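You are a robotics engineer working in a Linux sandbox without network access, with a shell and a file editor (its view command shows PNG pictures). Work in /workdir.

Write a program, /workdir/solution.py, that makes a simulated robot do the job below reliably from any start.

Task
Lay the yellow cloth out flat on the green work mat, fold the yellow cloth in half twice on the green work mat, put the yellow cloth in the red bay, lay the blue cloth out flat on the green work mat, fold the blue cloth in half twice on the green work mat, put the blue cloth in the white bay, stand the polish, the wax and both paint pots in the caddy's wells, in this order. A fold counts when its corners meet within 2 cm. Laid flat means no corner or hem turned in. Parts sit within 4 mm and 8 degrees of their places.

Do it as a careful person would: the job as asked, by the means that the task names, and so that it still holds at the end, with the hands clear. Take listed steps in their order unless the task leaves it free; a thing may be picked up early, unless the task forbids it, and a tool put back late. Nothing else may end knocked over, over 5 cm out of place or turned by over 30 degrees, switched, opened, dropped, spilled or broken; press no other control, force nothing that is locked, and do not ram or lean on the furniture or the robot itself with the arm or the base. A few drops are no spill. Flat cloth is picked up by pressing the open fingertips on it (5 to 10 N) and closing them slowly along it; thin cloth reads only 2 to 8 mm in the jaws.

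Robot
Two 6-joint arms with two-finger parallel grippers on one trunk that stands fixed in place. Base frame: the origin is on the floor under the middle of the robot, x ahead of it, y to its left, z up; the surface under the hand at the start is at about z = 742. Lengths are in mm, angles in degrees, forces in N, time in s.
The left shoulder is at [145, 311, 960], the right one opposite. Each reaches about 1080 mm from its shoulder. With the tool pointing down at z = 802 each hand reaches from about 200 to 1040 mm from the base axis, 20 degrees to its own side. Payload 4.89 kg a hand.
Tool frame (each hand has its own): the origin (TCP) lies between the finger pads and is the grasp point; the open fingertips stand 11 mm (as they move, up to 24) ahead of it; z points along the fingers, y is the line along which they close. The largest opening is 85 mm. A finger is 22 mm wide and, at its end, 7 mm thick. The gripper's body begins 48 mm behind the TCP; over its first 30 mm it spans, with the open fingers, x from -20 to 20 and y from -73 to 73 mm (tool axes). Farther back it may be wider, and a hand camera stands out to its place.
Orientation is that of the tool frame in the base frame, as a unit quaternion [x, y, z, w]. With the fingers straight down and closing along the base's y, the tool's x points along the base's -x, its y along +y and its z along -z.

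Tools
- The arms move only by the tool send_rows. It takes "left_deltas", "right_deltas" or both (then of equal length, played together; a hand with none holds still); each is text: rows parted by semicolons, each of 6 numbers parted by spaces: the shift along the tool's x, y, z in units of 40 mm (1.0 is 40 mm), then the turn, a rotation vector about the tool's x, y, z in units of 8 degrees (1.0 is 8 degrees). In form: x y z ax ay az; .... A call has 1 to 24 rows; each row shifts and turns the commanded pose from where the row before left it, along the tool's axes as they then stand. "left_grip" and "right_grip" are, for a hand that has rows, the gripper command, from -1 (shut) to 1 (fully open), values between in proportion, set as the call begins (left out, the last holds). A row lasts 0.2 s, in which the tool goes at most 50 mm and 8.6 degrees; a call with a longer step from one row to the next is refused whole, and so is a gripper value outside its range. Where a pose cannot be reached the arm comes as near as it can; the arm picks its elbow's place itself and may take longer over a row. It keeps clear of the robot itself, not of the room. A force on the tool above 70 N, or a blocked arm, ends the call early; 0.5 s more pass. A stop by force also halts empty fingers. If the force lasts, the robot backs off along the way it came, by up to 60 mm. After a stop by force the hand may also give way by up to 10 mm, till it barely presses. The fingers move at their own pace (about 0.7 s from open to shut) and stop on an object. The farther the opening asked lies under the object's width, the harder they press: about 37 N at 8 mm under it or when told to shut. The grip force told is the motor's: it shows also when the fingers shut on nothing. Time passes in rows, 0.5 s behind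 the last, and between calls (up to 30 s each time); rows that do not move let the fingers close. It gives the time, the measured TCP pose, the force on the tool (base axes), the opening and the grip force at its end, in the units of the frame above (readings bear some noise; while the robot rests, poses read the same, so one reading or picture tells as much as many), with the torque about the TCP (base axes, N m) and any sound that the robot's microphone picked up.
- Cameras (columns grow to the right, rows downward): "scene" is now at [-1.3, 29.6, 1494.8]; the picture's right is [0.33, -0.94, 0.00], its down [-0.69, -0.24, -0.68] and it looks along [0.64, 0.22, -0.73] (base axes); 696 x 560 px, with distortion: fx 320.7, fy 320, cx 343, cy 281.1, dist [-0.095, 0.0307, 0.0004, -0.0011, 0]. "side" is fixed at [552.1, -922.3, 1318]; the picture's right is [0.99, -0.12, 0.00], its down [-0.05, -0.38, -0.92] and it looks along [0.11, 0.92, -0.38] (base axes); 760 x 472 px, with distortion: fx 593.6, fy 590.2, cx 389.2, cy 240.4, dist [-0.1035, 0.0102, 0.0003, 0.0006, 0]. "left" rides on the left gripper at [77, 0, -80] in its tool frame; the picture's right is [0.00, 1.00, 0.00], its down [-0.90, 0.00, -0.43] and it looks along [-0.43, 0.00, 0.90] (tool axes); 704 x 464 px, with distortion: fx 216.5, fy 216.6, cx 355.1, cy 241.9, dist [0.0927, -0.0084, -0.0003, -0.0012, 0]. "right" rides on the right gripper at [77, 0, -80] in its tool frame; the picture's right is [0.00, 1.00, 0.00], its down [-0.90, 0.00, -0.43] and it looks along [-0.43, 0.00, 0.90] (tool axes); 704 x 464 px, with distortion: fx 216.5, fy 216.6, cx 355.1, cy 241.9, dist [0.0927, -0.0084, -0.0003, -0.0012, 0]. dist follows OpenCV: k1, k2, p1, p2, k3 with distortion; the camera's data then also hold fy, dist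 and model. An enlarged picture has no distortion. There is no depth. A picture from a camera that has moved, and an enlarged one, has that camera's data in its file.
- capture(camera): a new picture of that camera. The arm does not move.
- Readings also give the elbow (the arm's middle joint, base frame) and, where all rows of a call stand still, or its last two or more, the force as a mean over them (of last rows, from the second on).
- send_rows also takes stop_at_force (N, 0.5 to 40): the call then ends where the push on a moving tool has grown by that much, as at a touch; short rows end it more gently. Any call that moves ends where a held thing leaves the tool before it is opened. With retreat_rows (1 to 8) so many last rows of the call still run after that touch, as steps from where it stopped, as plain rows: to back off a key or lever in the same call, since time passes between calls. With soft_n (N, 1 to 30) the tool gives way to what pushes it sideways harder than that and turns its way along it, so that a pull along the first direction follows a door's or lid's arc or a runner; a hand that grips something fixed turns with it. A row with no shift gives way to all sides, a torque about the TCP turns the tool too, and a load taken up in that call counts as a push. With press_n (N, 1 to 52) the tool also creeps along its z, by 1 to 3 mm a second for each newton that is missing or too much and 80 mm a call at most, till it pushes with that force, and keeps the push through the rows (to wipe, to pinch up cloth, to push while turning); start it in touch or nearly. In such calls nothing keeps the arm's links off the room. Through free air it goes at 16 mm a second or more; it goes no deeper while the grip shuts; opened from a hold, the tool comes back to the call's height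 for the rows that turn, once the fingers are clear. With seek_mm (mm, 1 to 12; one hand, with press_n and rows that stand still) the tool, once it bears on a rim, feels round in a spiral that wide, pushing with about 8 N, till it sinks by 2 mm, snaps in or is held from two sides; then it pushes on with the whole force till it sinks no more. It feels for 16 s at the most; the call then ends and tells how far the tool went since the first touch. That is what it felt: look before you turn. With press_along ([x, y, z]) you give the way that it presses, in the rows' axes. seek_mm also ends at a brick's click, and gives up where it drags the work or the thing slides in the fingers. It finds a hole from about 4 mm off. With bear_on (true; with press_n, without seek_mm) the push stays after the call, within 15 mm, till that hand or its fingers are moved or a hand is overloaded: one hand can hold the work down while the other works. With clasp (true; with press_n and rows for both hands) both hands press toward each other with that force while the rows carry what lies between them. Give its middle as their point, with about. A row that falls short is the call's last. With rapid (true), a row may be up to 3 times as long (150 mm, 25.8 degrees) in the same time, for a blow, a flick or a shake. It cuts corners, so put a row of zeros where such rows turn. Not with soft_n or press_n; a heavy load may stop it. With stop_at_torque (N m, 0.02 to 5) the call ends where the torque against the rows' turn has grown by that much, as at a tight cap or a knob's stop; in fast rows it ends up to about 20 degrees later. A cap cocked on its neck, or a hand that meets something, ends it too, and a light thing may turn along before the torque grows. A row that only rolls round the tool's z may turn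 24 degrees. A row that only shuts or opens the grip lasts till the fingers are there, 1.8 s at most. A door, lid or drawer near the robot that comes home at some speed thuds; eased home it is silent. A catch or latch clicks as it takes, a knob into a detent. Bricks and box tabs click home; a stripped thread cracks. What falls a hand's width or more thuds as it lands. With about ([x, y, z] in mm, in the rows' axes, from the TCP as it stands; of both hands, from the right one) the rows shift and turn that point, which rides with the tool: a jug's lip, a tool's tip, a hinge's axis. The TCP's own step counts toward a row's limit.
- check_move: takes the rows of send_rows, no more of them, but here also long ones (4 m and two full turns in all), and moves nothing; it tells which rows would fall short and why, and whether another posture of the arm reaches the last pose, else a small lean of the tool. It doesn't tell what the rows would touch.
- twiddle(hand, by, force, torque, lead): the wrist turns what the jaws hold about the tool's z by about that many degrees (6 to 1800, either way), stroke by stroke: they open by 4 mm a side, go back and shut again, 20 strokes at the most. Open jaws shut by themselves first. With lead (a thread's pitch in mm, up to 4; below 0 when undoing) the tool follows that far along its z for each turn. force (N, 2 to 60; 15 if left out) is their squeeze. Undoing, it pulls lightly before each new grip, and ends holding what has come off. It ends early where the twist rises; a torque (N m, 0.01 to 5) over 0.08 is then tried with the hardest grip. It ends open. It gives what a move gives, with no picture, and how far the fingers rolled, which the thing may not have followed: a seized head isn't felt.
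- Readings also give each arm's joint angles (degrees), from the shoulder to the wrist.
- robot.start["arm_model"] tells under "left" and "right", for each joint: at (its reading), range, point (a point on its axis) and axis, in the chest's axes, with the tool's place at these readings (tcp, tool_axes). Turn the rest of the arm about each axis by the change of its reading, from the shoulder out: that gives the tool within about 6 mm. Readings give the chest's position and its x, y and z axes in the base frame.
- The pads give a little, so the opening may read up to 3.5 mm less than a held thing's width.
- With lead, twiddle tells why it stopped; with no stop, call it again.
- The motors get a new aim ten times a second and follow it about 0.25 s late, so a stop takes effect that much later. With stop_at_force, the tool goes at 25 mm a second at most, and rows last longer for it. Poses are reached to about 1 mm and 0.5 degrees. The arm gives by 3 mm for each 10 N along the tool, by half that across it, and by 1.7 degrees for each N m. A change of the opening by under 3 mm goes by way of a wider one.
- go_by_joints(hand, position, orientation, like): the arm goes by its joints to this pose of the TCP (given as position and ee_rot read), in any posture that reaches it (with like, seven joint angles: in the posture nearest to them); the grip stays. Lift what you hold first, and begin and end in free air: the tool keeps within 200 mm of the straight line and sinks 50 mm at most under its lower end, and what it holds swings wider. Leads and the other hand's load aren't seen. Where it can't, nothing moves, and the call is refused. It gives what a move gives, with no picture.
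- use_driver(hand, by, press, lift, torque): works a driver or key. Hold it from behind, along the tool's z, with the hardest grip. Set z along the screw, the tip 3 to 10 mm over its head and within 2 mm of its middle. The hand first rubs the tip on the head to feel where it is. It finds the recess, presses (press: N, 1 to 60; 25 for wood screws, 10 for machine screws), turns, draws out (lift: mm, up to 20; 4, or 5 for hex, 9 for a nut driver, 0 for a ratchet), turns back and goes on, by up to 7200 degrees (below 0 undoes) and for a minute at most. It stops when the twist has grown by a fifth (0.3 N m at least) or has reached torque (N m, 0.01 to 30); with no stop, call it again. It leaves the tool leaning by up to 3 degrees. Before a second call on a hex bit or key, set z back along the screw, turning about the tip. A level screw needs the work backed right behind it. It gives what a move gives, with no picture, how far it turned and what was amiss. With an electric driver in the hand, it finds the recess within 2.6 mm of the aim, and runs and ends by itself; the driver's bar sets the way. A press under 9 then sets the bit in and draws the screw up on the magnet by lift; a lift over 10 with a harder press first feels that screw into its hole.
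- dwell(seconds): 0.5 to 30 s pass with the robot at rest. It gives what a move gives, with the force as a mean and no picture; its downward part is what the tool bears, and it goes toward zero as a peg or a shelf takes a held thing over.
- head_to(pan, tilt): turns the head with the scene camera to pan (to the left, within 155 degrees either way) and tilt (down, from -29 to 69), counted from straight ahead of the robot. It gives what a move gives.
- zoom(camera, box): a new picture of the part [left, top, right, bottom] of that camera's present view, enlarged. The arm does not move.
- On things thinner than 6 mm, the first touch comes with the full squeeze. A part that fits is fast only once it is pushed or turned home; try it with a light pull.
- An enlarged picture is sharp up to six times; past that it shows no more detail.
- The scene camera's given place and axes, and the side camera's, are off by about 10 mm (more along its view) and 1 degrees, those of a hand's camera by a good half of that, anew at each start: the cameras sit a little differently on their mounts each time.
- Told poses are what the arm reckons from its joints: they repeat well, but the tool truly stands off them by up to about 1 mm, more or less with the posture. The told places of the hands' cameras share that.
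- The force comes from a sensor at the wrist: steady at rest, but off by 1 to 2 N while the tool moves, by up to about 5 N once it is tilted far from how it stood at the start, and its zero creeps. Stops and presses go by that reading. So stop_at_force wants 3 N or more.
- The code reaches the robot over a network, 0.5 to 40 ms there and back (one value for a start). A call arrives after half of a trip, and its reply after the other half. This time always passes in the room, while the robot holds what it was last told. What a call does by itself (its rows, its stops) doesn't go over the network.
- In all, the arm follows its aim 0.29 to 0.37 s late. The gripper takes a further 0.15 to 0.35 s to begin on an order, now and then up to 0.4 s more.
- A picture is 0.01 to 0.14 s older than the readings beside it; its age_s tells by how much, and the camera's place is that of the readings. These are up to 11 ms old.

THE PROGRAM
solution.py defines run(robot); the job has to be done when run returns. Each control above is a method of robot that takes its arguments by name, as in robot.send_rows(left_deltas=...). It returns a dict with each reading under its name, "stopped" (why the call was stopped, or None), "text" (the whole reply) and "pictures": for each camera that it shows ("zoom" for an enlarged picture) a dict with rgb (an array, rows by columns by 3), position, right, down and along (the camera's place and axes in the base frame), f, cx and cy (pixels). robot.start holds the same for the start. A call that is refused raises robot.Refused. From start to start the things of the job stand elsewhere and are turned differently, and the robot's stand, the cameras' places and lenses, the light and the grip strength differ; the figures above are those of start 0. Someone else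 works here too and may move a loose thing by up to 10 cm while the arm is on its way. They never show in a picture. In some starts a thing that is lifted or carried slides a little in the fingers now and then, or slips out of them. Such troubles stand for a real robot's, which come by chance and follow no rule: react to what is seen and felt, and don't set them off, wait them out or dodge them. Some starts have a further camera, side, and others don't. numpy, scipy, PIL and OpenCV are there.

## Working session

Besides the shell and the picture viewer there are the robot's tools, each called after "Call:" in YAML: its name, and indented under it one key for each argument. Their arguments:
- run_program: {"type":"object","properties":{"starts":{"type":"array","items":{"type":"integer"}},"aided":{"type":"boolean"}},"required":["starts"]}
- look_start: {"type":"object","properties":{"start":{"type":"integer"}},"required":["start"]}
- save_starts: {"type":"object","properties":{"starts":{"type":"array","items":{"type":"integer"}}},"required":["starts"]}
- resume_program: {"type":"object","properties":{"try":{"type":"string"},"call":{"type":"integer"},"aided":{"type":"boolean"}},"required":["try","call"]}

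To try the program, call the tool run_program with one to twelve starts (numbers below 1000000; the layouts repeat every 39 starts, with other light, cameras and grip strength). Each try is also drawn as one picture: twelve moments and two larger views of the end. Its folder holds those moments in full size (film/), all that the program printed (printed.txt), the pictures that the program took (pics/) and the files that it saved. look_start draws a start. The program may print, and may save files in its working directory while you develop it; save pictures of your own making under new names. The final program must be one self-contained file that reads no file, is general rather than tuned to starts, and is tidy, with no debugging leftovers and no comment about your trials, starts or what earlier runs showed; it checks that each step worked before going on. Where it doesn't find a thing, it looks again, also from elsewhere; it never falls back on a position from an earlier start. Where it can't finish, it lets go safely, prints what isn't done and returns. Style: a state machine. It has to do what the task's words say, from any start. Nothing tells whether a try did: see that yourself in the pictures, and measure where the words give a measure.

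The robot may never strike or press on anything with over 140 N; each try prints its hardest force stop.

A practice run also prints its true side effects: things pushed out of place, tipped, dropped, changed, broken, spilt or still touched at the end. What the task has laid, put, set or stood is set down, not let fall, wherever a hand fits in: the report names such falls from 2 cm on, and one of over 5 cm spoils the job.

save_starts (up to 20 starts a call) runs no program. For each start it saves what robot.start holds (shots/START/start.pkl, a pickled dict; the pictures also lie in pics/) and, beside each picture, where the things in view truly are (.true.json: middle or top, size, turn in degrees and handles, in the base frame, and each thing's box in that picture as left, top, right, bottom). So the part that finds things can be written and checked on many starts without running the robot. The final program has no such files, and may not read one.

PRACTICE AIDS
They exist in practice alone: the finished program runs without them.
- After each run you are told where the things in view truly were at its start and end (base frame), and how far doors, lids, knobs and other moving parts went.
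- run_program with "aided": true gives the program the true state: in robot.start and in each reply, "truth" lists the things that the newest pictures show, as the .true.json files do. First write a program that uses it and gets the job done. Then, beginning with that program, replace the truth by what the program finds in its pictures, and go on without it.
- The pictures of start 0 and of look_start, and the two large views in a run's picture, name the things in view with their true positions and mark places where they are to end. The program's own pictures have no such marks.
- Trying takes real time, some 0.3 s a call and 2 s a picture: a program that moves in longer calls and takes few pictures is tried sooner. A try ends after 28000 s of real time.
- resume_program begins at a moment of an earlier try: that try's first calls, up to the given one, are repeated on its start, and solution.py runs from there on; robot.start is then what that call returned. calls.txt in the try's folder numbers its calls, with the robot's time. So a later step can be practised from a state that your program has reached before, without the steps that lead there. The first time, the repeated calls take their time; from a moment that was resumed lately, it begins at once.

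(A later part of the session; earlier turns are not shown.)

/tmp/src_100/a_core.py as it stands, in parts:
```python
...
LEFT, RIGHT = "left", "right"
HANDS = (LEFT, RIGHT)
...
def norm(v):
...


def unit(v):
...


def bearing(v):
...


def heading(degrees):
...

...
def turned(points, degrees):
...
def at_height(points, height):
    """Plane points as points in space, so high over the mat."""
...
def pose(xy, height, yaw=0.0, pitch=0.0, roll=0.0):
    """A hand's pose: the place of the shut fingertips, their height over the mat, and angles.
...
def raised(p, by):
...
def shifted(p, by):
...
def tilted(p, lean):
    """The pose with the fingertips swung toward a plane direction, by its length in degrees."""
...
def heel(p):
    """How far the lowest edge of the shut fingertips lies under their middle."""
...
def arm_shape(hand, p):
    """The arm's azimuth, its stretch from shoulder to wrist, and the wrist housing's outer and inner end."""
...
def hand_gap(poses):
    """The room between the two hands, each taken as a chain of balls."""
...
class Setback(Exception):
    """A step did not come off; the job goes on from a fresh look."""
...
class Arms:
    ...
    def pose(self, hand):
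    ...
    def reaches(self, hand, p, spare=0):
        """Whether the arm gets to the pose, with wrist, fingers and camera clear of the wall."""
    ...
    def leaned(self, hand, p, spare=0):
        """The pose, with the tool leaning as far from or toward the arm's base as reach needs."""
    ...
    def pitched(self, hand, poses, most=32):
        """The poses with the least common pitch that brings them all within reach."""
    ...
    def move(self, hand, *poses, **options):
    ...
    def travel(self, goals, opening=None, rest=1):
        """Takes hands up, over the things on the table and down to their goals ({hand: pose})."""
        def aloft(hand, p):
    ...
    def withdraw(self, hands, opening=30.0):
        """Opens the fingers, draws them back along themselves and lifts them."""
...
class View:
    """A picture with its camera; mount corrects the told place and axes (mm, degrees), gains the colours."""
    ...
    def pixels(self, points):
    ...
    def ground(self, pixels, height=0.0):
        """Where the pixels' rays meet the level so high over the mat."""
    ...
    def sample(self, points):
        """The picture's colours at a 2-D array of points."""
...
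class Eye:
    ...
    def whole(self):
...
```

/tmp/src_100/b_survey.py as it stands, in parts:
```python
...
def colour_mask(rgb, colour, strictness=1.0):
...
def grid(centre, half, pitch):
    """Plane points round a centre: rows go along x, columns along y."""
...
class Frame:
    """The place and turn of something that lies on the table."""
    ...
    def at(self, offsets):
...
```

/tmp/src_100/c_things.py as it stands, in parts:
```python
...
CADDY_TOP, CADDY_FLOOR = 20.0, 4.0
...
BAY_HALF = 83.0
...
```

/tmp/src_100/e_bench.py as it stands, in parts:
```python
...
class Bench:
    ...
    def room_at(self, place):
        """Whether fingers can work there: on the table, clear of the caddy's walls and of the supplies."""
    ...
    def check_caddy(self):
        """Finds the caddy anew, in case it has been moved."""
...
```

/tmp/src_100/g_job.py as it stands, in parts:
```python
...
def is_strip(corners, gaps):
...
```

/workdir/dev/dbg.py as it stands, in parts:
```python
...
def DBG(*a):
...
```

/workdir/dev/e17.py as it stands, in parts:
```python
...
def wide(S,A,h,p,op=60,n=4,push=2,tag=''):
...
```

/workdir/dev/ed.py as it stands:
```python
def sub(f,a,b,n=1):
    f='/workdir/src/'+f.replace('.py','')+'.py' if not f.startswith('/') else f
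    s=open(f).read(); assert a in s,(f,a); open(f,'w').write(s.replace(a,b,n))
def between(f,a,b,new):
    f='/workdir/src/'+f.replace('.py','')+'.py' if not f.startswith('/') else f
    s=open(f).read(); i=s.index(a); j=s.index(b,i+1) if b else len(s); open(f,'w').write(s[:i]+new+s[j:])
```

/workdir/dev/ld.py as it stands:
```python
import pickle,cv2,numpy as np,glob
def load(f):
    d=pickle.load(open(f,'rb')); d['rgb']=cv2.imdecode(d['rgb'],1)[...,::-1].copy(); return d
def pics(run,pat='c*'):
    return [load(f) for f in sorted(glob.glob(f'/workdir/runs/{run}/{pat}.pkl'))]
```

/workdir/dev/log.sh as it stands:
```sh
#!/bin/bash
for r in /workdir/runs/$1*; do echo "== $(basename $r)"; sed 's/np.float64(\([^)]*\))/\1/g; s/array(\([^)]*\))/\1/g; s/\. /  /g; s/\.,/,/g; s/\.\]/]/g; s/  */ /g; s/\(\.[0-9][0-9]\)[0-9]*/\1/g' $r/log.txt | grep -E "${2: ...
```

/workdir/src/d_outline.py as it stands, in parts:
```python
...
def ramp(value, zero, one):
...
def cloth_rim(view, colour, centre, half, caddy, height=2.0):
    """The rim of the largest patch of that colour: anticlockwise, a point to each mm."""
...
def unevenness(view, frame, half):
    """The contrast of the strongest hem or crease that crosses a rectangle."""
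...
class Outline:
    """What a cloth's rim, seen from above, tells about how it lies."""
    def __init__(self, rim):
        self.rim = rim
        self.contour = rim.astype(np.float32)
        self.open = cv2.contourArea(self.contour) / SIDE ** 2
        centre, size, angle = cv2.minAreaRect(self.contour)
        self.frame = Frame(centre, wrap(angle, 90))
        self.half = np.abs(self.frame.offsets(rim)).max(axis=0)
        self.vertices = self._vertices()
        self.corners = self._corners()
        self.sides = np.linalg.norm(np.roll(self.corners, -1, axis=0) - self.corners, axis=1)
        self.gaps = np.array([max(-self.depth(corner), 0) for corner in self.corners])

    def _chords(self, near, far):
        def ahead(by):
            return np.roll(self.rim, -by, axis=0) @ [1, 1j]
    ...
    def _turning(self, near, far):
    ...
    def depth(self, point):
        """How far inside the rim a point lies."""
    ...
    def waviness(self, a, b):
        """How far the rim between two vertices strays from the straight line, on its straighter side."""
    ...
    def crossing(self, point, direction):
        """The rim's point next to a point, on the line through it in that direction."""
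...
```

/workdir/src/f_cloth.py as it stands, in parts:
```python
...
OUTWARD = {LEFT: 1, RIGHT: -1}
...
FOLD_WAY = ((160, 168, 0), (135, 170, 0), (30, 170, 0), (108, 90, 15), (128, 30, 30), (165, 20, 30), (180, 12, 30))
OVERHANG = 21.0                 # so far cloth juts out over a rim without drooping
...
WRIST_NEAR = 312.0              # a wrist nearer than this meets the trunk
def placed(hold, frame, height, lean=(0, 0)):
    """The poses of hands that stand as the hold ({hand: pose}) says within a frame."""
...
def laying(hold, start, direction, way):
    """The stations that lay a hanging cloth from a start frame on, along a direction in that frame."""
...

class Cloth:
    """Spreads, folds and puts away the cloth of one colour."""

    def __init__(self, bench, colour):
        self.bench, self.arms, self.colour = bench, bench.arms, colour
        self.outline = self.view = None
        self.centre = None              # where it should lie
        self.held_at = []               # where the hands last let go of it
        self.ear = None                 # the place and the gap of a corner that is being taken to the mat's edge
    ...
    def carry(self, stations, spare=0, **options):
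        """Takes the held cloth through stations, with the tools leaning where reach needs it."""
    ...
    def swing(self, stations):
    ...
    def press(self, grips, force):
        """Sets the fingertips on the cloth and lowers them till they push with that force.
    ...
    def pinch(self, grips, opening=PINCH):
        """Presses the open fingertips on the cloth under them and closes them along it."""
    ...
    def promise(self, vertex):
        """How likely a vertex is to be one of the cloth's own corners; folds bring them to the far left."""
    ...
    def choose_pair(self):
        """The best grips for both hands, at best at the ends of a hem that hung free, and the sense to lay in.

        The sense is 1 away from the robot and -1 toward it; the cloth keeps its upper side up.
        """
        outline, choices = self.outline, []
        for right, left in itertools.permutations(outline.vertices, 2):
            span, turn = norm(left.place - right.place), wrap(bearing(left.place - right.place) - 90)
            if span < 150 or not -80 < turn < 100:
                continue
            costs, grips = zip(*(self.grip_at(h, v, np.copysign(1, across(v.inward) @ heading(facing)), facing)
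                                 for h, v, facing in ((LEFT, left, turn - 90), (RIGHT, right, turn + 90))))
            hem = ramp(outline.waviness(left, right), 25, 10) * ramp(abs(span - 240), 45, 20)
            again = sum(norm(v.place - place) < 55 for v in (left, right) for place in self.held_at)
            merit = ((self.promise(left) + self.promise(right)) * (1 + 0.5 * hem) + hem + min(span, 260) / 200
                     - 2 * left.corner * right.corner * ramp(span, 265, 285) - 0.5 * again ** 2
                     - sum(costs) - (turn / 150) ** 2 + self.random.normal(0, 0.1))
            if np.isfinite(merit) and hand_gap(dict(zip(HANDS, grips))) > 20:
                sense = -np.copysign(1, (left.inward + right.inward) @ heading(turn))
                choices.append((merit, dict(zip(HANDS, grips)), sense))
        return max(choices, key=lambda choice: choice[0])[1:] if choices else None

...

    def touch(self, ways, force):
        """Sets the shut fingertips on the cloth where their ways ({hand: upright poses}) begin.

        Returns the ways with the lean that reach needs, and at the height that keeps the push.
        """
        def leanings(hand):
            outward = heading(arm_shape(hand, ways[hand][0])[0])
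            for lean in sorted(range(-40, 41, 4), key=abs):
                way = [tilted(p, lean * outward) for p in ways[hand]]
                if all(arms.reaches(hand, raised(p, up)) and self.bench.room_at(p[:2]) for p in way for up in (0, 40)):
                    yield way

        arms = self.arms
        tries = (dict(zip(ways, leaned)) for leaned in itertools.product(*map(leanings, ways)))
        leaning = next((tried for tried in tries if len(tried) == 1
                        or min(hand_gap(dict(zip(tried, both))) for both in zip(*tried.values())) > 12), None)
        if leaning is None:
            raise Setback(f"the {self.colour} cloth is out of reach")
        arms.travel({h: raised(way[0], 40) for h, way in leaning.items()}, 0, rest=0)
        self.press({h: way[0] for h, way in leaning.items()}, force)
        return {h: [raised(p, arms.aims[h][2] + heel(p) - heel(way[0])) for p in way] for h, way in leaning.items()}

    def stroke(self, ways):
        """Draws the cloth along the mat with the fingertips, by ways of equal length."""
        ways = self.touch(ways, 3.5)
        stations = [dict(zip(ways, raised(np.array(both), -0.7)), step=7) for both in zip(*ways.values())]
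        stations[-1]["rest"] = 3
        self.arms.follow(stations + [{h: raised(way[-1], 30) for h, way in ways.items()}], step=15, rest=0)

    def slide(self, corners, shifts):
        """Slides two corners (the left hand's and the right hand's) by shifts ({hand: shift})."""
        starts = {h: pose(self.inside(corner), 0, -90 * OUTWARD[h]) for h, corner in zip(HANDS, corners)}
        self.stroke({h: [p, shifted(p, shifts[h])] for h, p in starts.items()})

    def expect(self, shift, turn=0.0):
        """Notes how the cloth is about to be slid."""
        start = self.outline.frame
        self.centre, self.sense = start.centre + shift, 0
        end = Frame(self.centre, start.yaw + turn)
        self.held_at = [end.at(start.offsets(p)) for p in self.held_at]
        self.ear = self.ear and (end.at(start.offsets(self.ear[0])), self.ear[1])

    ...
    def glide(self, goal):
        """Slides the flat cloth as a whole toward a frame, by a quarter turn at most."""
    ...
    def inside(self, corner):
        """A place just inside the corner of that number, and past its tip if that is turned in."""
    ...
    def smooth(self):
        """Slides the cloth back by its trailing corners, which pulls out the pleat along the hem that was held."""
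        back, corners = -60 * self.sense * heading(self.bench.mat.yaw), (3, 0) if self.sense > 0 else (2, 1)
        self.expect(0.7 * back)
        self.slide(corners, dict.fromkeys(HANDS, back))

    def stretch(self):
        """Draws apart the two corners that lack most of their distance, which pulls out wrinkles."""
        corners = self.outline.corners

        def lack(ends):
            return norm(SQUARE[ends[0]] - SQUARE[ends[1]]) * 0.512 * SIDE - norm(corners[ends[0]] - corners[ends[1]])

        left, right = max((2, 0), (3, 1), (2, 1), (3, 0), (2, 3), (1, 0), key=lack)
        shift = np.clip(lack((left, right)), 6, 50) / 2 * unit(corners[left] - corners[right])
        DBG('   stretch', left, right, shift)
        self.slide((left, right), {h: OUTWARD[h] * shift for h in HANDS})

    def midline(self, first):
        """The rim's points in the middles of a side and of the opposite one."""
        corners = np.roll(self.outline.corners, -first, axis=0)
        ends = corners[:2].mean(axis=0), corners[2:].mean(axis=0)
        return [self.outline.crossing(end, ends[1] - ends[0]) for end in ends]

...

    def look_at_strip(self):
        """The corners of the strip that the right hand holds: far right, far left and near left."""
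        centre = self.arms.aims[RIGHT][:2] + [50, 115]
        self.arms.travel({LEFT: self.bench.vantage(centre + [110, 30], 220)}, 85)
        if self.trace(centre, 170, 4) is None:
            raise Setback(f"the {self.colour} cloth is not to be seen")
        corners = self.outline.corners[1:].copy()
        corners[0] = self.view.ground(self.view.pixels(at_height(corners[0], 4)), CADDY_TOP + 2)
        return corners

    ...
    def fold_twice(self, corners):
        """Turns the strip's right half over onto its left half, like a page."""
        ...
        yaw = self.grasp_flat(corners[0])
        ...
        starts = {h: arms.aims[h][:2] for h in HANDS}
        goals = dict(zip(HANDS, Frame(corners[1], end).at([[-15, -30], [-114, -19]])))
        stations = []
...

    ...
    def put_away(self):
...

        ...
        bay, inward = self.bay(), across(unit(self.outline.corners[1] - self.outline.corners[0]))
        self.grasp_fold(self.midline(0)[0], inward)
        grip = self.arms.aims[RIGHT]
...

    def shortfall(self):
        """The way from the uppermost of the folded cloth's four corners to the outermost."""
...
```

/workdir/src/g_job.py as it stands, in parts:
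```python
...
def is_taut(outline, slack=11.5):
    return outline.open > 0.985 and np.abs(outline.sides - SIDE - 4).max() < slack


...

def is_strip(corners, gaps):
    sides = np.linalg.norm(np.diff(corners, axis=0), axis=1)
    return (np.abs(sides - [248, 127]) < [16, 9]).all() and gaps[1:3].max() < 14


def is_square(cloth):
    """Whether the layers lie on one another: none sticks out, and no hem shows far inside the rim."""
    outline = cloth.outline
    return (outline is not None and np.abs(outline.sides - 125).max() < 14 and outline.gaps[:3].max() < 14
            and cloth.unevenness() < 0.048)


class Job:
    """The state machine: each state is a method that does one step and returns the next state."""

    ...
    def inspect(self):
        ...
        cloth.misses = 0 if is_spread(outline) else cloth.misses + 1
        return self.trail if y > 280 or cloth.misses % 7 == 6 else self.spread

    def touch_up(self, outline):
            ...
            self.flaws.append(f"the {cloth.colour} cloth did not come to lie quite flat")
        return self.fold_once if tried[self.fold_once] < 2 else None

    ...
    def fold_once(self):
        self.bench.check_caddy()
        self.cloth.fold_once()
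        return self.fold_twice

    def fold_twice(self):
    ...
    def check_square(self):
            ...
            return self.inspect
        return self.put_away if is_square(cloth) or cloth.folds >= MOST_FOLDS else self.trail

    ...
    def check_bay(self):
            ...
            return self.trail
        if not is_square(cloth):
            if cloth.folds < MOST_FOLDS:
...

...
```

```bash
cd /workdir; cat > /tmp/e1.py <<'E'
exec(open('/workdir/dev/ed.py').read())
sub('d_outline','''        self.gaps = np.array([max(-self.depth(corner), 0) for corner in self.corners])
''','''        self.gaps = np.array([max(-self.depth(corner), 0) for corner in self.corners])
        self.skew = norm(self.corners[3] - self.corners[1]) - norm(self.corners[2] - self.corners[0])
        self.notch = -self._turning(0, 10).min()
''')
between('f_cloth','    def midline(self, first):','    def look_at_strip','''    def midline(self, offsets=(0, 0)):
        """The rim's points so far beyond the middles of its right and its left side."""
        ends = self.outline.corners.reshape(2, 2, 2).mean(axis=1) + np.outer(offsets, heading(self.outline.frame.yaw))
        return [self.outline.crossing(end, ends[1] - ends[0]) for end in ends]

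    def overweight(self, hand):
        """How much farther the cloth reaches to one side of the fingers than to the other."""
        view = View(self.arms.robot.capture(camera=hand)["pictures"][hand])
        p = self.arms.pose(hand)
        band = view.sample(at_height(Frame(p[:2], p[3]).at(grid([0, 0], (20, 150), 1.0)), 2))
        along = np.flatnonzero(colour_mask(band, self.colour, 0.7).sum(axis=0) > 8) - 150
        DBG('    along', hand[0], along[[0, -1]] if len(along) else None)
        return along[0] + along[-1] if len(along) else np.inf

    def tip_height(self):
        """How high the near left corner stands, by its shift between the picture from above and a low one."""
        above, low, outline = self.view, self.bench.eye.whole(), self.outline
        outward = unit(outline.corners[3] - outline.corners[1])
        tip = outline.rim[(outline.rim @ outward).argmax()]
        rim = cloth_rim(low, self.colour, tip, 70, self.bench.caddy)
        if rim is None:
            raise Setback(f"the {self.colour} cloth is no longer where it was")
        seen = max(rim, key=lambda p: (norm(p - tip) < 25, p @ turned(outward, 15)))
        rays = above.pixels(at_height(tip, 2)), low.pixels(at_height(seen, 2))
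        return min(range(22), key=lambda height: norm(above.ground(rays[0], height) - low.ground(rays[1], height)))

    def poise(self):
        """Brings the hands over the line of the first fold; returns their poses on it and aloft.

        The line slants, which shares a skewed cloth's misfit out between both directions.
        """
        arms = self.arms
        slant = np.clip(1.2 + 0.22 * self.outline.skew, -3, 5)
        right, left = self.midline([1 - slant, 1 + slant])
        places = placed(astride(norm(left - right) - 24), Frame((right + left) / 2, bearing(left - right) - 90), 0)
        grips = {h: arms.pitched(h, [p, raised(p, FOLD_WAY[0][1])], 24) for h, p in places.items()}
        if any(ends is None or not self.bench.room_at(ends[0][:2]) for ends in grips.values()):
            raise Setback(f"the {self.colour} cloth lies out of reach for a fold")
        arms.travel({h: raised(ends[0], 14) for h, ends in grips.items()}, 36)
        return grips

    def fold_once(self, grips):
        """Lifts the flat cloth by its middle line, so that it hangs folded, and lays it as a strip.

        The strip's right end juts out over the caddy's rim, where a finger can get under both
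        its layers. The right hand keeps hold of the fold there.
        """
        arms, caddy = self.arms, self.bench.caddy
        span, hems_x = norm(grips[LEFT][0][:2] - grips[RIGHT][0][:2]), max(78, WRIST_NEAR + 312 - caddy.centre[0])
        start = Frame(caddy.at([hems_x + 68, BAY_HALF - OVERHANG + 12 + span / 2]), caddy.yaw)
        way = laying(astride(span), start, [-1, 0], FOLD_WAY)
        for station in way:
            station[RIGHT][2] += np.interp(station[RIGHT][2], [12, 112], [CADDY_TOP + 4, 0])
        before = np.array([self.overweight(h) for h in HANDS])
        if np.abs(before).max() > 38:
            raise Setback(f"the {self.colour} cloth is no longer where it was")
        self.pinch({h: ends[0] for h, ends in grips.items()}, 36)
        after = np.array([self.overweight(h) for h in HANDS])
        DBG('   overweight', before, after - before)
        if np.abs(after - before).max() > 12:
            raise Setback(f"the fingers took the {self.colour} cloth off its middle")
        self.centre, self.layers = start.at([-110, 0]), 2
        self.carry([{h: ends[1] for h, ends in grips.items()} | {"step": 16}], rest=0)
        self.swing(way)
        arms.withdraw([LEFT])
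        held = way[-1][RIGHT]
        arms.move(RIGHT, tilted(pose(held, held[2], caddy.yaw - 90), 45 * heading(caddy.yaw)), rest=0)

''')
sub('f_cloth','''class Cloth:''','''def astride(span):
    """The hold of two hands that close across the line between them."""
    return {h: pose([0, side * span / 2], 0, -90) for h, side in OUTWARD.items()}


class Cloth:''')
sub('f_cloth','self.midline(0)[0]','self.midline()[0]')
sub('f_cloth','[[-15, -30], [-114, -19]]','[[-15, -28], [-115, -19]]')
sub('g_job','''        self.bench.check_caddy()
        self.cloth.fold_once()
        return self.fold_twice
''','''        """A corner that stands up would be tucked under in the lower layer; so the cloth is first turned round."""
        cloth = self.cloth
        if cloth.tried[self.fold_once] == 1:
            self.bench.check_caddy()
        grips = cloth.poise()
        DBG('   tip', cloth.tip_height(), 'skew', round(cloth.outline.skew))
        if cloth.tip_height() > 5 and cloth.tried[self.turn_round] < 2:
            return self.turn_round
        cloth.fold_once(grips)
        return self.fold_twice

    def turn_round(self):
        cloth, home = self.cloth, self.cloth.home()
        cloth.tried = Counter({self.turn_round: cloth.tried[self.turn_round] + 1, self.fold_once: 1})
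        cloth.glide(Frame(home.centre, home.yaw - 90))
        return self.inspect
''')
sub('g_job','return self.fold_once if tried[self.fold_once] < 2 else None','return self.fold_once if tried[self.fold_once] < 3 else None')
between('g_job','def is_strip','class Job','''def is_strip(corners, gaps):
    sides = np.linalg.norm(np.diff(corners, axis=0), axis=1)
    return (np.abs(sides - [248, 128.5]) < [16, 10.5]).all() and gaps[1:3].max() < 14


def is_square(cloth, shortest, longest):
    """Whether the layers lie on one another: none sticks out, and no hem shows far inside the rim."""
    outline = cloth.outline
    DBG('   shortfall', cloth.shortfall())
    return (shortest < outline.sides.min() and outline.sides.max() < longest and (outline.gaps[:3] < [14, 14, 10]).all()
            and cloth.unevenness() < 0.075 and norm(cloth.shortfall()) < 17.5)


''')
sub('g_job','return self.put_away if is_square(cloth) or','return self.put_away if is_square(cloth, 112, 139.5) or')
sub('g_job','if not is_square(cloth):','if not is_square(cloth, 102, 145):')
sub('g_job','return outline.open > 0.985 and np.abs','return outline.open > 0.985 and outline.notch < 60 and np.abs')
sub('g_job','cloth.misses % 7 == 6 else','cloth.misses % 7 == 6 and outline.open < 0.5 else')
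E
python3 /tmp/e1.py; dev/log.sh 093 'along|overweight|off its|stretch the|   stretch' 120 200 | grep -v "^==" | tail -150 | paste - - | cut -c1-200 | head -90
```

```text
[436 885s] along l [-125 129]	[437 885s] along r [-111 108]
[445 900s] along l [-109 115]	[446 900s] along r [-92 82]
[446 900s] overweight [ 4 -3] [ 2 -7]	[138 263s] along l [-135 133]
[139 263s] along r [-123 116]	[148 277s] along l [-121 120]
[149 277s] along r [-107 103]	[149 277s] overweight [-2 -7] [1 3]
[338 678s] along l [-141 130]	[339 678s] along r [-123 118]
[347 694s] along l [-122 111]	[348 694s] along r [-99 105]
[348 694s] overweight [-11 -5] [ 0 11]	[190 367s] along l [-122 109]
[191 367s] along r [-127 130]	[199 382s] along l [-107 96]
[200 382s] along r [-115 116]	[200 382s] overweight [-13 3] [ 2 -2]
[330 642s] along l [-123 111]	[331 642s] along r [-124 128]
[339 658s] along l [-109 96]	[340 658s] along r [-110 115]
[340 658s] overweight [-12 4] [-1 1]	[133 232s] SETBACK stretch the yellow cloth is out of reach ([734, 209, 330, -0, -0, -0], 85.3) ([ 429, -275, 199, 50, -
[135 233s] SETBACK stretch the yellow cloth is out of reach ([734, 209, 330, -0, -0, -0], 85.3) ([ 429, -275, 199, 50, -	[137 234s] SETBACK stretch the yellow cloth is out of reach ([734, 209, 330, -0
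[157 271s] along l [-113 121]	[158 271s] along r [-123 130]
[168 288s] along l [-104 106]	[169 288s] along r [-111 114]
[169 288s] overweight [8 7] [-6 -4]	[141 260s] SETBACK stretch the yellow cloth is out of reach ([605, 220, 331, -0, 0, 0], 85.2) ([ 429, -275, 201, 50, 0, 
[172 325s] along l [-137 122]	[173 325s] along r [-145 133]
[183 343s] along l [-121 109]	[184 343s] along r [-129 120]
[184 343s] overweight [-15 -12] [3 3]	[305 601s] along l [-136 123]
[306 601s] along r [-145 127]	[315 613s] along l [-120 108]
[316 613s] along r [-130 117]	[316 613s] overweight [-13 -18] [1 5]
[122 233s] along l [-125 126]	[123 233s] along r [-132 122]
[131 248s] along l [-112 113]	[132 248s] along r [-118 107]
[132 248s] overweight [ 1 -10] [ 0 -1]	[354 730s] along l [-124 126]
[355 730s] along r [-135 120]	[369 754s] along l [-108 112]
[370 754s] along r [-123 106]	[370 754s] overweight [ 2 -15] [ 2 -2]
[222 439s] along l [-132 121]	[223 439s] along r [-141 123]
[232 455s] along l [-117 108]	[233 455s] along r [-125 113]
[233 455s] overweight [-11 -18] [2 6]	[357 710s] along l [-130 123]
[358 710s] along r [-143 125]	[366 724s] along l [-115 108]
[367 724s] along r [-127 111]	[367 724s] overweight [ -7 -18] [0 2]
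[290 576s] along l [-127 129]	[291 576s] along r [-119 125]
[300 592s] along l [-111 117]	[301 592s] along r [-106 111]
[301 592s] overweight [2 6] [ 4 -1]	[429 864s] along l [-128 126]
[430 864s] along r [-125 128]	[437 877s] along l [-113 118]
[438 877s] along r [-110 114]	[438 877s] overweight [-2 3] [7 1]
[317 647s] along l [-131 129]	[318 647s] along r [-136 129]
[326 660s] along l [-117 100]	[327 660s] along r [-121 115]
[327 660s] overweight [-2 -7] [-15 1]	[327 660s] SETBACK fold_once the fingers took the yellow cloth off its middle ([526, 486, 2, -92, -0, 0], 2.0) ([518, 25
[355 717s] along l [-110 128]	[356 717s] along r [-136 128]
[364 732s] along l [-110 116]	[365 732s] along r [-121 117]
[365 732s] overweight [18 -8] [-12 4]	[169 332s] along l [-139 117]
[170 332s] along r [-118 121]	[180 346s] along l [-134 96]
[181 346s] along r [-101 107]	[181 346s] overweight [-22 3] [-16 3]
[181 346s] SETBACK fold_once the fingers took the yellow cloth off its middle ([625, 381, 1, -88, -0, 0], 1.9) ([630, 14	[216 414s] along l [-136 120]
[217 414s] along r [-119 118]	[225 425s] along l [-121 89]
[226 425s] along r [-103 107]	[226 425s] overweight [-16 -1] [-16 5]
[226 425s] SETBACK fold_once the fingers took the yellow cloth off its middle ([620, 379, 1, -87, 0, 0], 1.9) ([635, 147	[260 500s] along l [-136 119]
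[261 500s] along r [-118 117]	[269 515s] along l [-120 103]
[270 515s] along r [-103 104]	[270 515s] overweight [-17 -1] [0 2]
[389 777s] along l [-139 119]	[390 777s] along r [-118 121]
[398 790s] along l [-122 105]	[399 790s] along r [-101 108]
[399 790s] overweight [-20 3] [3 4]	[171 321s] along l [-131 125]
[172 321s] along r [-116 117]	[178 333s] along l [-116 113]
[179 333s] along r [-104 102]	[179 333s] overweight [-6 1] [ 3 -3]
[322 644s] along l [-135 123]	[323 644s] along r [-121 117]
[331 659s] along l [-120 111]	[332 659s] along r [-106 103]
[332 659s] overweight [-12 -4] [3 1]	
```

```bash
cd /workdir; cat > /tmp/e1.py <<'E'
exec(open('/workdir/dev/ed.py').read())
sub('f_cloth','np.abs(after - before).max() > 12','np.abs(after - before).max() > 9.5')
between('f_cloth','    def touch(self, ways, force):','    def stroke','''    def leaned(self, ways):
        """The ways ({hand: upright poses}) with the lean that reach needs, if the hands have room for them."""
        def leanings(hand):
            outward = heading(arm_shape(hand, ways[hand][0])[0])
            for lean in sorted(range(-40, 41, 4), key=abs):
                way = [tilted(p, lean * outward) for p in ways[hand]]
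                if all(self.arms.reaches(hand, raised(p, up)) and self.bench.room_at(p[:2])
                       for p in way for up in (0, 40)):
                    yield way

        tries = (dict(zip(ways, leaned)) for leaned in itertools.product(*map(leanings, ways)))
        return next((tried for tried in tries if len(tried) == 1
                     or min(hand_gap(dict(zip(tried, both))) for both in zip(*tried.values())) > 12), None)

    def touch(self, ways, force):
        """Sets the shut fingertips on the cloth where their ways begin; returns the ways that keep the push."""
        ways, arms = self.leaned(ways), self.arms
        if ways is None:
            raise Setback(f"the {self.colour} cloth is out of reach")
        arms.travel({h: raised(way[0], 40) for h, way in ways.items()}, 0, rest=0)
        self.press({h: way[0] for h, way in ways.items()}, force)
        return {h: [raised(p, arms.aims[h][2] + heel(p) - heel(way[0])) for p in way] for h, way in ways.items()}

''')
between('f_cloth','    def slide(self','    def expect','''    def slides(self, corners, shifts):
        """The ways that slide two corners (the left hand's and the right hand's) by their shifts."""
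        starts = [pose(self.inside(corner), 0, -90 * OUTWARD[h]) for h, corner in zip(HANDS, corners)]
        return {h: [p, shifted(p, shift)] for h, p, shift in zip(HANDS, starts, shifts)}

''')
sub('f_cloth','self.slide(corners, dict.fromkeys(HANDS, back))','self.stroke(self.slides(corners, (back, back)))')
between('f_cloth','        left, right = max((2, 0), (3, 1)','    def midline','''        for left, right in sorted([(2, 0), (3, 1), (2, 1), (3, 0), (2, 3), (1, 0), (3, 2), (0, 1)], key=lack)[::-1]:
            shift = np.clip(lack((left, right)), 6, 50) / 2 * unit(corners[left] - corners[right])
            ways = self.slides((left, right), (shift, -shift))
            if self.leaned(ways):
                DBG('   stretch', left, right, shift)
                self.stroke(ways)
                return

''')
sub('f_cloth','sorted([(2, 0), (3, 1), (2, 1), (3, 0), (2, 3), (1, 0), (3, 2), (0, 1)], key=lack)[::-1]','sorted([(2, 0), (3, 1), (2, 1), (3, 0), (3, 2), (0, 1), (2, 3), (1, 0)], key=lack)[::-1]')
E
python3 /tmp/e1.py; HALF=220 python3 dev/story.py 10 0.44 093_start1023:40-290 093_start1012:216-470 093_start1014:178-345 093_start1002:215-420| tail -3
```

```text
58
```

View /tmp/m.png

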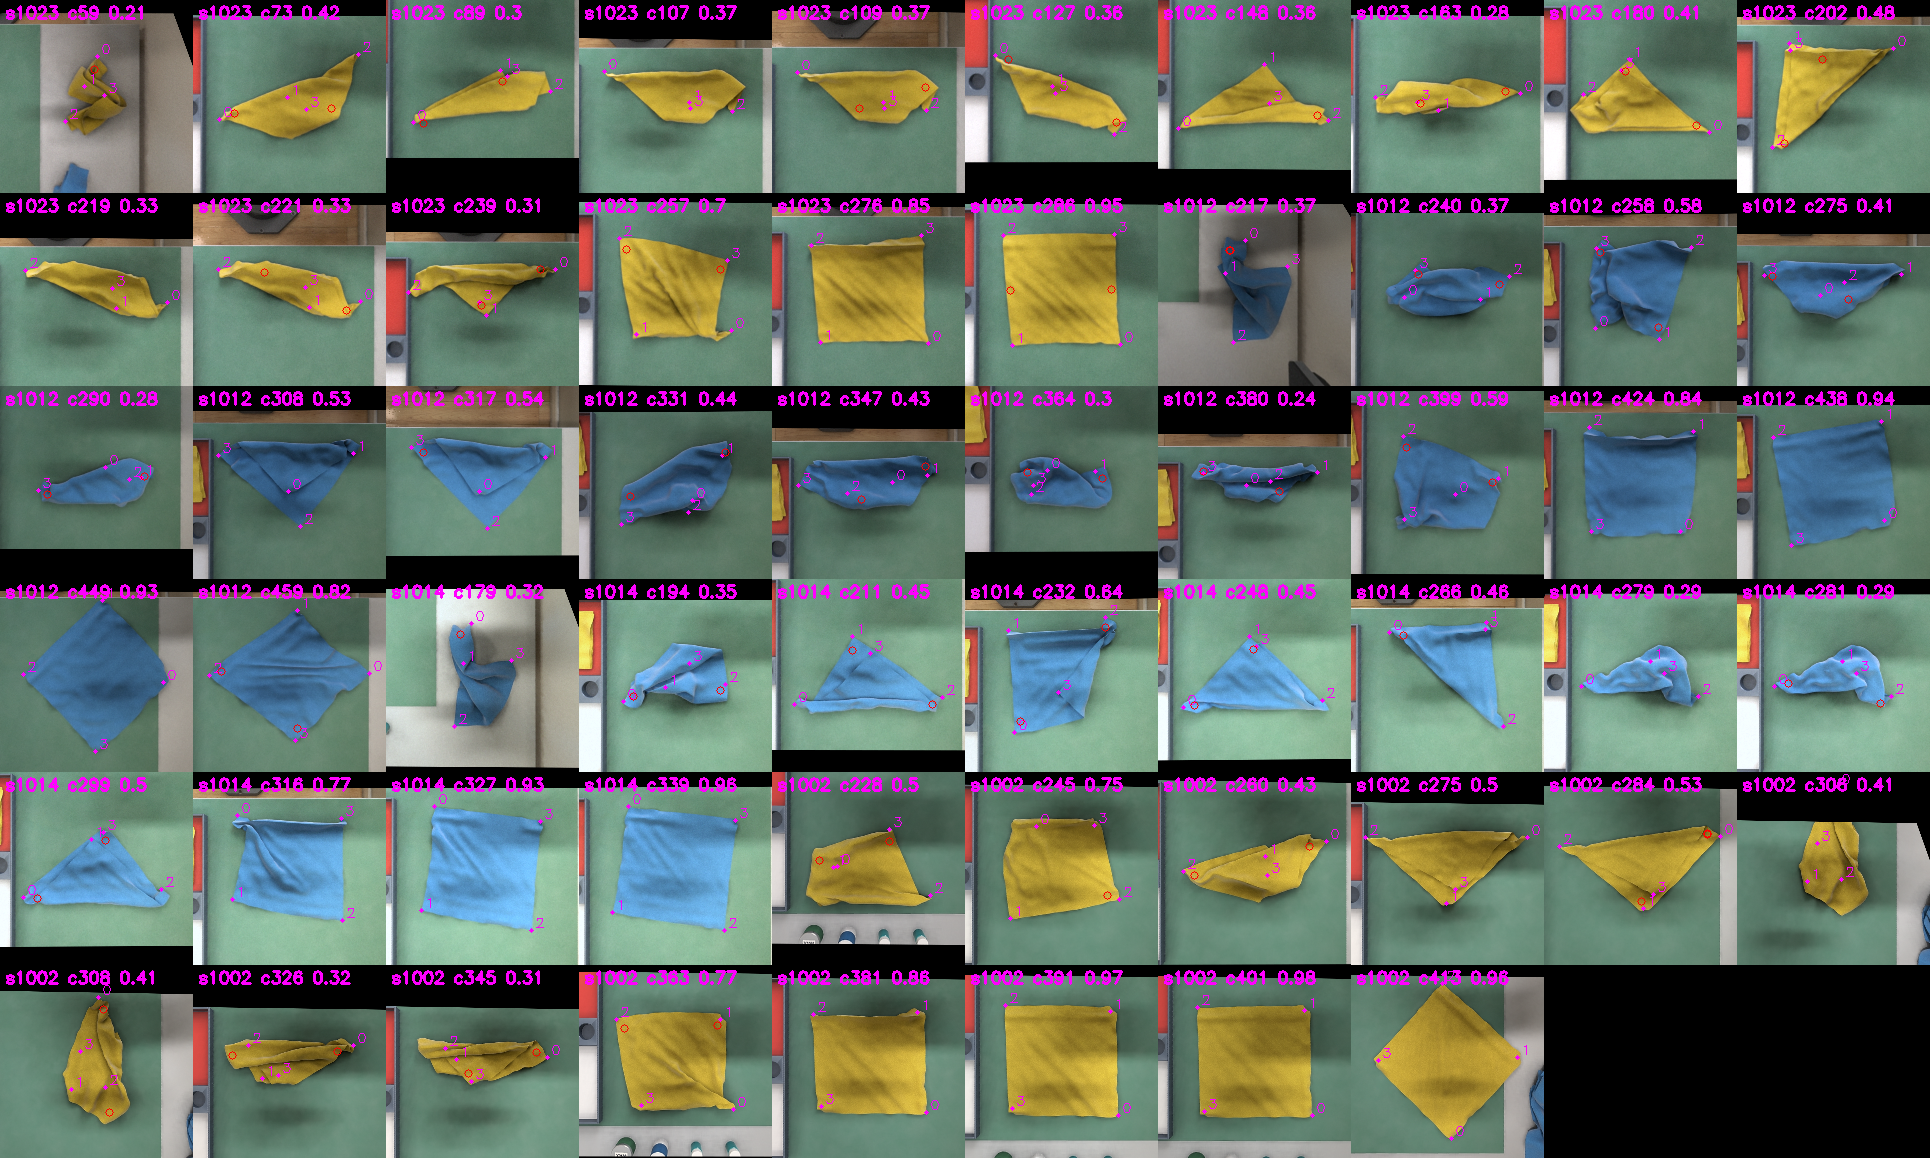

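```bash
cd /workdir; cat > /tmp/pp0.py <<'E'
exec(open('/workdir/dev/sol.py').read())
import re,glob
D=[]
for p in sorted(glob.glob('/workdir/runs/*/log.txt')):
    r=p.split('/')[-2]
    if int(r[:3])<60 or not os.path.exists(f'/workdir/runs/{r}/state.pk'): continue
    st=pickle.load(open(f'/workdir/runs/{r}/state.pk','rb')); K=Frame(st[3],st[4]); prev=None; L=[]
    for l in open(p):
        m=re.search(r'\[(\d+) .* inspect > (\w+) ([\d.]+)',l)
        if m: L.append((int(m[1]),m[2],float(m[3])))
    for k,(c,a,op) in enumerate(L[:-1]):
        if a=='spread' and op<0.8:
            try: d=load(f'/workdir/runs/{r}/c{c:04d}_zoom.pkl'); col='blue' if 'blue' in d['tag'] else 'yellow'; C=np.array(d['truth'][col+' cloth']['own_corners'])
            except Exception: continue
            rim=cloth_rim(View(d,st[0]),col,C[:,:2].mean(0),300,K)
            if rim is not None: D.append((r,c,prev,rim,C,L[k+1][2]))
        if a in('spread','trail'): prev=a
pickle.dump(D,open('/tmp/pp.pk','wb')); print(len(D))
E
python3 /tmp/pp0.py; cat > /tmp/pp.py <<'E'
exec(open('/workdir/dev/sol.py').read())
D=pickle.load(open('/tmp/pp.pk','rb')); P=[]
for r,c,prev,rim,C,nx in D:
    o=Outline(rim); F=[]; length=max(norm(a.place-b.place) for a in o.vertices for b in o.vertices)
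    for a,b in itertools.combinations(o.vertices,2):
        span=norm(a.place-b.place)
        if span<150: continue
        near=[np.flatnonzero(np.linalg.norm(C[:,:2]-v.place-8*v.inward,axis=1)<30) for v in (a,b)]
        kind=max([0]+[(0,2,1,2)[(i-j)%4] for i in near[0] for j in near[1]])
        F.append(dict(a=a.corner,b=b.corner,span=span,hem=ramp(o.waviness(a,b),25,10)*ramp(abs(span-240),45,20),kind=kind,open=o.open,rel=span/length,aa=a.angle,ab=b.angle,prev=prev,nx=nx))
    if F: P.append(F)
def base(f): return (f['a']+f['b'])*(1+.5*f['hem'])+f['hem']+min(f['span'],260)/200-2*f['a']*f['b']*ramp(f['span'],265,285)
def ev(m,name):
    out=[]
    for sel in (lambda f:f['prev']=='trail',lambda f:f['prev']!='trail' and f['open']<.5,lambda f:f['prev']!='trail' and f['open']>=.5):
        out.append(np.bincount([max(F,key=m)['kind'] for F in P if sel(F[0])],minlength=3))
    print(name,*out)
ev(lambda f:f['kind'],'oracle'); ev(base,'base')
for k in range(3): x=[F[0]['nx'] for F in P if max(F,key=base)['kind']==k]; print(k,len(x),np.percentile(x,[10,25,50,75,90])*100)
for w in (.7,1.2,2):
  for hw in (0,1):
    ev(lambda f:base(f)-hw*f['hem']*1.3*(1-ramp(min(f['a'],f['b']),0,.5))+w*ramp(f['rel'],.88,1)*ramp(f['open'],.55,.45),f'w{w} h{hw}')
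E
python3 /tmp/pp.py
```

```text
340
oracle [ 4 37 39] [10 15 74] [  0  13 148]
base [54 12 14] [44 10 45] [ 27   4 130]
0 125 [32. 43. 53. 71. 81.]
1 26 [39. 47. 52. 57. 66.]
2 189 [47. 69. 77. 90. 92.]
w0.7 h0 [35 34 11] [42 19 38] [ 26   6 129]
w0.7 h1 [31 39 10] [41 29 29] [ 29   8 124]
w1.2 h0 [35 39  6] [41 24 34] [ 26   6 129]
w1.2 h1 [31 43  6] [41 32 26] [ 29   8 124]
w2 h0 [27 50  3] [40 35 24] [ 26   7 128]
w2 h1 [26 52  2] [41 39 19] [ 29   9 123]
```

```bash
cd /workdir; cat > /tmp/pp.py <<'E'
exec(open('/workdir/dev/sol.py').read())
from scipy.optimize import minimize
D=pickle.load(open('/tmp/pp.pk','rb')); P=[]
for r,c,prev,rim,C,nx in D:
    o=Outline(rim); F=[]; length=max(norm(a.place-b.place) for a in o.vertices for b in o.vertices); cen=rim.mean(0); wide=o._turning(0,50); tn=o._turning(0,12)
    for a,b in itertools.combinations(o.vertices,2):
        span=norm(a.place-b.place)
        if span<150: continue
        near=[np.flatnonzero(np.linalg.norm(C[:,:2]-v.place-12*v.inward,axis=1)<32) for v in (a,b)]
        kind=max([0]+[(0,2,1,2)[(i-j)%4] for i in near[0] for j in near[1]]); hem=ramp(o.waviness(a,b),25,10)*ramp(abs(span-240),45,20); s=a.corner+b.corner
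        F.append(dict(kind=kind,val=[.15*sum(len(n)>0 for n in near),.5,1][kind],open=o.open,prev=prev,s=s,hem=hem,sh=s*hem,span=min(span,260)/200,diag=a.corner*b.corner*ramp(span,265,285),ab=a.corner*b.corner,
          rel=ramp(span/length,.88,1)*ramp(o.open,.55,.45),sharp=sum(ramp(v.angle,150,100) for v in (a,b)),wide=sum(ramp(wide[v.index],30,90) for v in (a,b)),tn=sum(ramp(tn[v.index],25,70) for v in (a,b)),r=sum(norm(v.place-cen) for v in (a,b))/200,long=ramp(span,265,285)))
    if F: P.append(F)
def ev(m,name):
    out=[]
    for sel in (lambda f:f['prev']=='trail',lambda f:f['prev']!='trail' and f['open']<.5,lambda f:f['prev']!='trail' and f['open']>=.5):
        out.append(np.bincount([max(F,key=m)['kind'] for F in P if sel(F[0])],minlength=3))
    print(name,*out,round(np.mean([max(F,key=m)['val'] for F in P]),3))
ev(lambda f:f['val'],'oracle'); ev(lambda f:f['s']+.5*f['sh']+f['hem']+f['span']-2*f['diag'],'base')
for keys in ('s hem sh span diag ab rel sharp wide tn r long','s hem span diag sharp','s hem span diag wide','s hem span long wide','s hem long wide','s hem diag wide','s hem long sharp','s hem long sharp r','s hem long sharp span'):
    keys=keys.split(); X=[np.array([[f[k] for k in keys] for f in F]) for F in P]; V=[np.array([f['val'] for f in F]) for F in P]
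    def L(w):
        t=0
        for x,v in zip(X,V): e=np.exp(x@w-(x@w).max()); t-=e@v/e.sum()
        return t+.03*w@w
    w=minimize(L,np.zeros(len(keys))).x; ev(lambda f:sum(f[k]*x for k,x in zip(keys,w)),dict(zip(keys,(w/4).round(2).tolist())))
E
python3 /tmp/pp.py
```

```text
oracle [ 2 36 42] [ 9 12 78] [  0  12 149] 0.884
base [53 13 14] [43  9 47] [ 25   4 132] 0.649
{'s': 0.47, 'hem': 0.75, 'sh': 0.87, 'span': -1.52, 'diag': -0.21, 'ab': 0.35, 'rel': -0.68, 'sharp': 0.39, 'wide': 0.77, 'tn': 1.3, 'r': -0.8, 'long': -0.02} [28 26 26] [32 11 56] [ 15  12 134] 0.731
{'s': 0.98, 'hem': 1.4, 'span': -1.76, 'diag': -0.31, 'sharp': 1.48} [24 36 20] [31 20 48] [ 15  11 135] 0.719
{'s': 1.36, 'hem': 1.27, 'span': -2.0, 'diag': -0.57, 'wide': 1.07} [21 40 19] [33 18 48] [ 15  12 134] 0.717
{'s': 1.29, 'hem': 1.24, 'span': -2.02, 'long': -0.37, 'wide': 1.09} [25 36 19] [34 14 51] [ 15  12 134] 0.716
{'s': 1.31, 'hem': 1.31, 'long': -0.65, 'wide': 1.22} [21 47 12] [34 21 44] [ 17  11 133] 0.696
{'s': 1.7, 'hem': 1.44, 'diag': -1.21, 'wide': 1.07} [16 50 14] [33 22 44] [ 16  12 133] 0.706
{'s': 1.09, 'hem': 1.49, 'long': -0.63, 'sharp': 1.6} [25 38 17] [33 19 47] [ 15  11 135] 0.708
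{'s': 0.96, 'hem': 1.56, 'long': -0.3, 'sharp': 1.71, 'r': -1.19} [26 33 21] [33 17 49] [ 15  11 135] 0.716
{'s': 0.93, 'hem': 1.35, 'long': -0.27, 'sharp': 1.56, 'span': -1.71} [26 33 21] [32 18 49] [ 15  11 135] 0.718
```

```bash
cd /workdir; cat > /tmp/e1.py <<'E'
exec(open('/workdir/dev/ed.py').read())
between('f_cloth','            merit = ((self.promise(left)','            if np.isfinite(merit)','''            merit = (sum(self.promise(v) + 1.5 * ramp(v.angle, 150, 100) for v in (left, right)) + 1.5 * hem
                     - min(span, 260) / 170 - 0.5 * left.corner * right.corner * ramp(span, 265, 285)
                     - 0.5 * again ** 2 - sum(costs) - (turn / 150) ** 2 + self.random.normal(0, 0.1))
''')
sub('g_job','cloth.misses % 7 == 6 and outline.open < 0.5','cloth.misses % 9 == 8 and outline.open < 0.52')
E
python3 /tmp/e1.py; HALF=260 python3 dev/story.py 7 0.52 093_start54:20-280 | tail -3; dev/log.sh 093_start54 '' 220 60 | head -50
```

```text
21
== 093_start54
[23 35s] e [-0 -0.9] [0 0]
[34 49s] e [-0.4 -0.9] [0 0]
[46 66s] e [-0.3 -0 ] [0 0]
[58 84s] e [-0.5 -0.3] [0 0]
[60 88s] Y inspect > trail 0.31 T 0.31 
[66 103s] shut ('l', 261, 0, 0.9, 6.43, 2.4)
[74 127s] Y inspect > make_room 0.33 T 0.36 
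[85 148s] shut ('l', 545, -4, -0.4, 7.46, 2.0)
[93 165s] Y inspect > trail 0.44 T 0.43 
[100 182s] shut ('l', 409, 0, -0.8, 7.26, 2.4)
[108 206s] Y inspect > make_room 0.35 T 0.33 
[115 221s] shut ('l', 471, 0, 1.2, 8.21, 4.4)
[123 238s] Y inspect > spread 0.39 T 0.41 
[134 262s] shut ('l', 439, -4, 0.3, 7.0, 0.0) ('r', 780, 0, 1.9, 5.6, 2.4)
[140 276s] shut ('l', 439, -4, 0.4, 9.23, 2.0)
[143 286s] pull 278 1.09
[143 286s] drawn 221 278 1.09 [2.0, 2.0]
[145 289s] swing 0.7
[149 296s] Y inspect > make_room 0.79 T 0.73 
[158 312s] TEXT ['stopped in row 1 (left hand): the force on the tool passed its limit at 70 N (the readings are from after the stop); the commanded pose is now the measured one']
[158 312s] SETBACK make_room stopped in row 1 (left hand): the force on the tool passed its limit at 70 N (the readings ([450, 299, 1, 25, 0, 0], 2.0) ([ 432, -277, 201, 50, 0, -0], 85.2)
[162 320s] Y inspect > make_room 0.78 T 0.73 
[174 343s] shut ('l', 285, 0, 1.7, 7.55, 2.4)
[182 361s] Y inspect > spread 0.73 T 0.76 
[192 381s] shut ('l', 361, 0, -0.6, 6.04, 2.0) ('r', 784, 0, 1.1, 6.4, 0.8)
[201 396s] shut ('r', 784, 0, 1.2, 9.2, 2.0)
[204 403s] pull 229 1.85
[204 403s] drawn 217 229 1.85 [2.0, 2.0]
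[206 407s] swing 0.7
[210 414s] Y inspect > spread 0.86 [227 255 182 262] [1 5 1 0] u5.8 T 0.81 [14 7 19 5]
[219 435s] shut ('l', 442, 0, 3.2, 7.35, 3.6) ('r', 680, 0, 1.2, 7.54, 3.2)
[222 442s] swing 0.7
[226 449s] Y inspect > smooth 0.89 [238 246 217 259] [ 5 0 11 10] u7.5 T 0.83 [ 4 12 27 6]
[235 468s] Y inspect > stretch 0.96 [256 253 223 257] [5 4 7 0] u7.0 T 0.9 [ 4 7 30 2]
[235 468s] stretch 2 3 [16.3 -1.9]
[246 489s] Y inspect > stretch 0.96 [251 249 224 254] [4 3 2 3] u7.1 T 0.9 [ 3 6 24 2]
[246 489s] stretch 2 3 [15.9 -1.5]
[255 508s] Y inspect > stretch 0.96 [250 247 211 256] [4 3 0 0] u7.4 T 0.9 [ 4 7 16 1]
[255 508s] stretch 2 3 [22.5 -1.8]
[265 529s] Y inspect > spread 0.95 [250 246 209 256] [4 2 0 3] u7.0 T 0.89 [ 4 7 13 3]
[273 548s] shut ('l', 233, 0, 2.7, 5.32, 2.4) ('r', 541, 0, 1.1, 6.37, 1.6)
[274 552s] SETBACK spread the yellow cloth is not in the fingers ([480, 334, 282, -90, -0, 0], 2.4) ([481, 115, 280, 90, 0, -0], 0.0)
[281 566s] Y inspect > spread 0.26 T 0.24 
[288 583s] shut ('l', 217, 0, 3.5, 5.48, 3.2)
[295 605s] Y inspect > spread 0.57 T 0.53 
[305 627s] shut ('l', 274, 0, 2.3, 9.84, 2.0) ('r', 653, 0, 3.5, 7.95, 4.8)
[307 634s] drawn 261 301 1.23 [2.0, 3.6]
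[309 637s] swing 0.7
[315 646s] Y inspect > spread 0.42 T 0.4 
```

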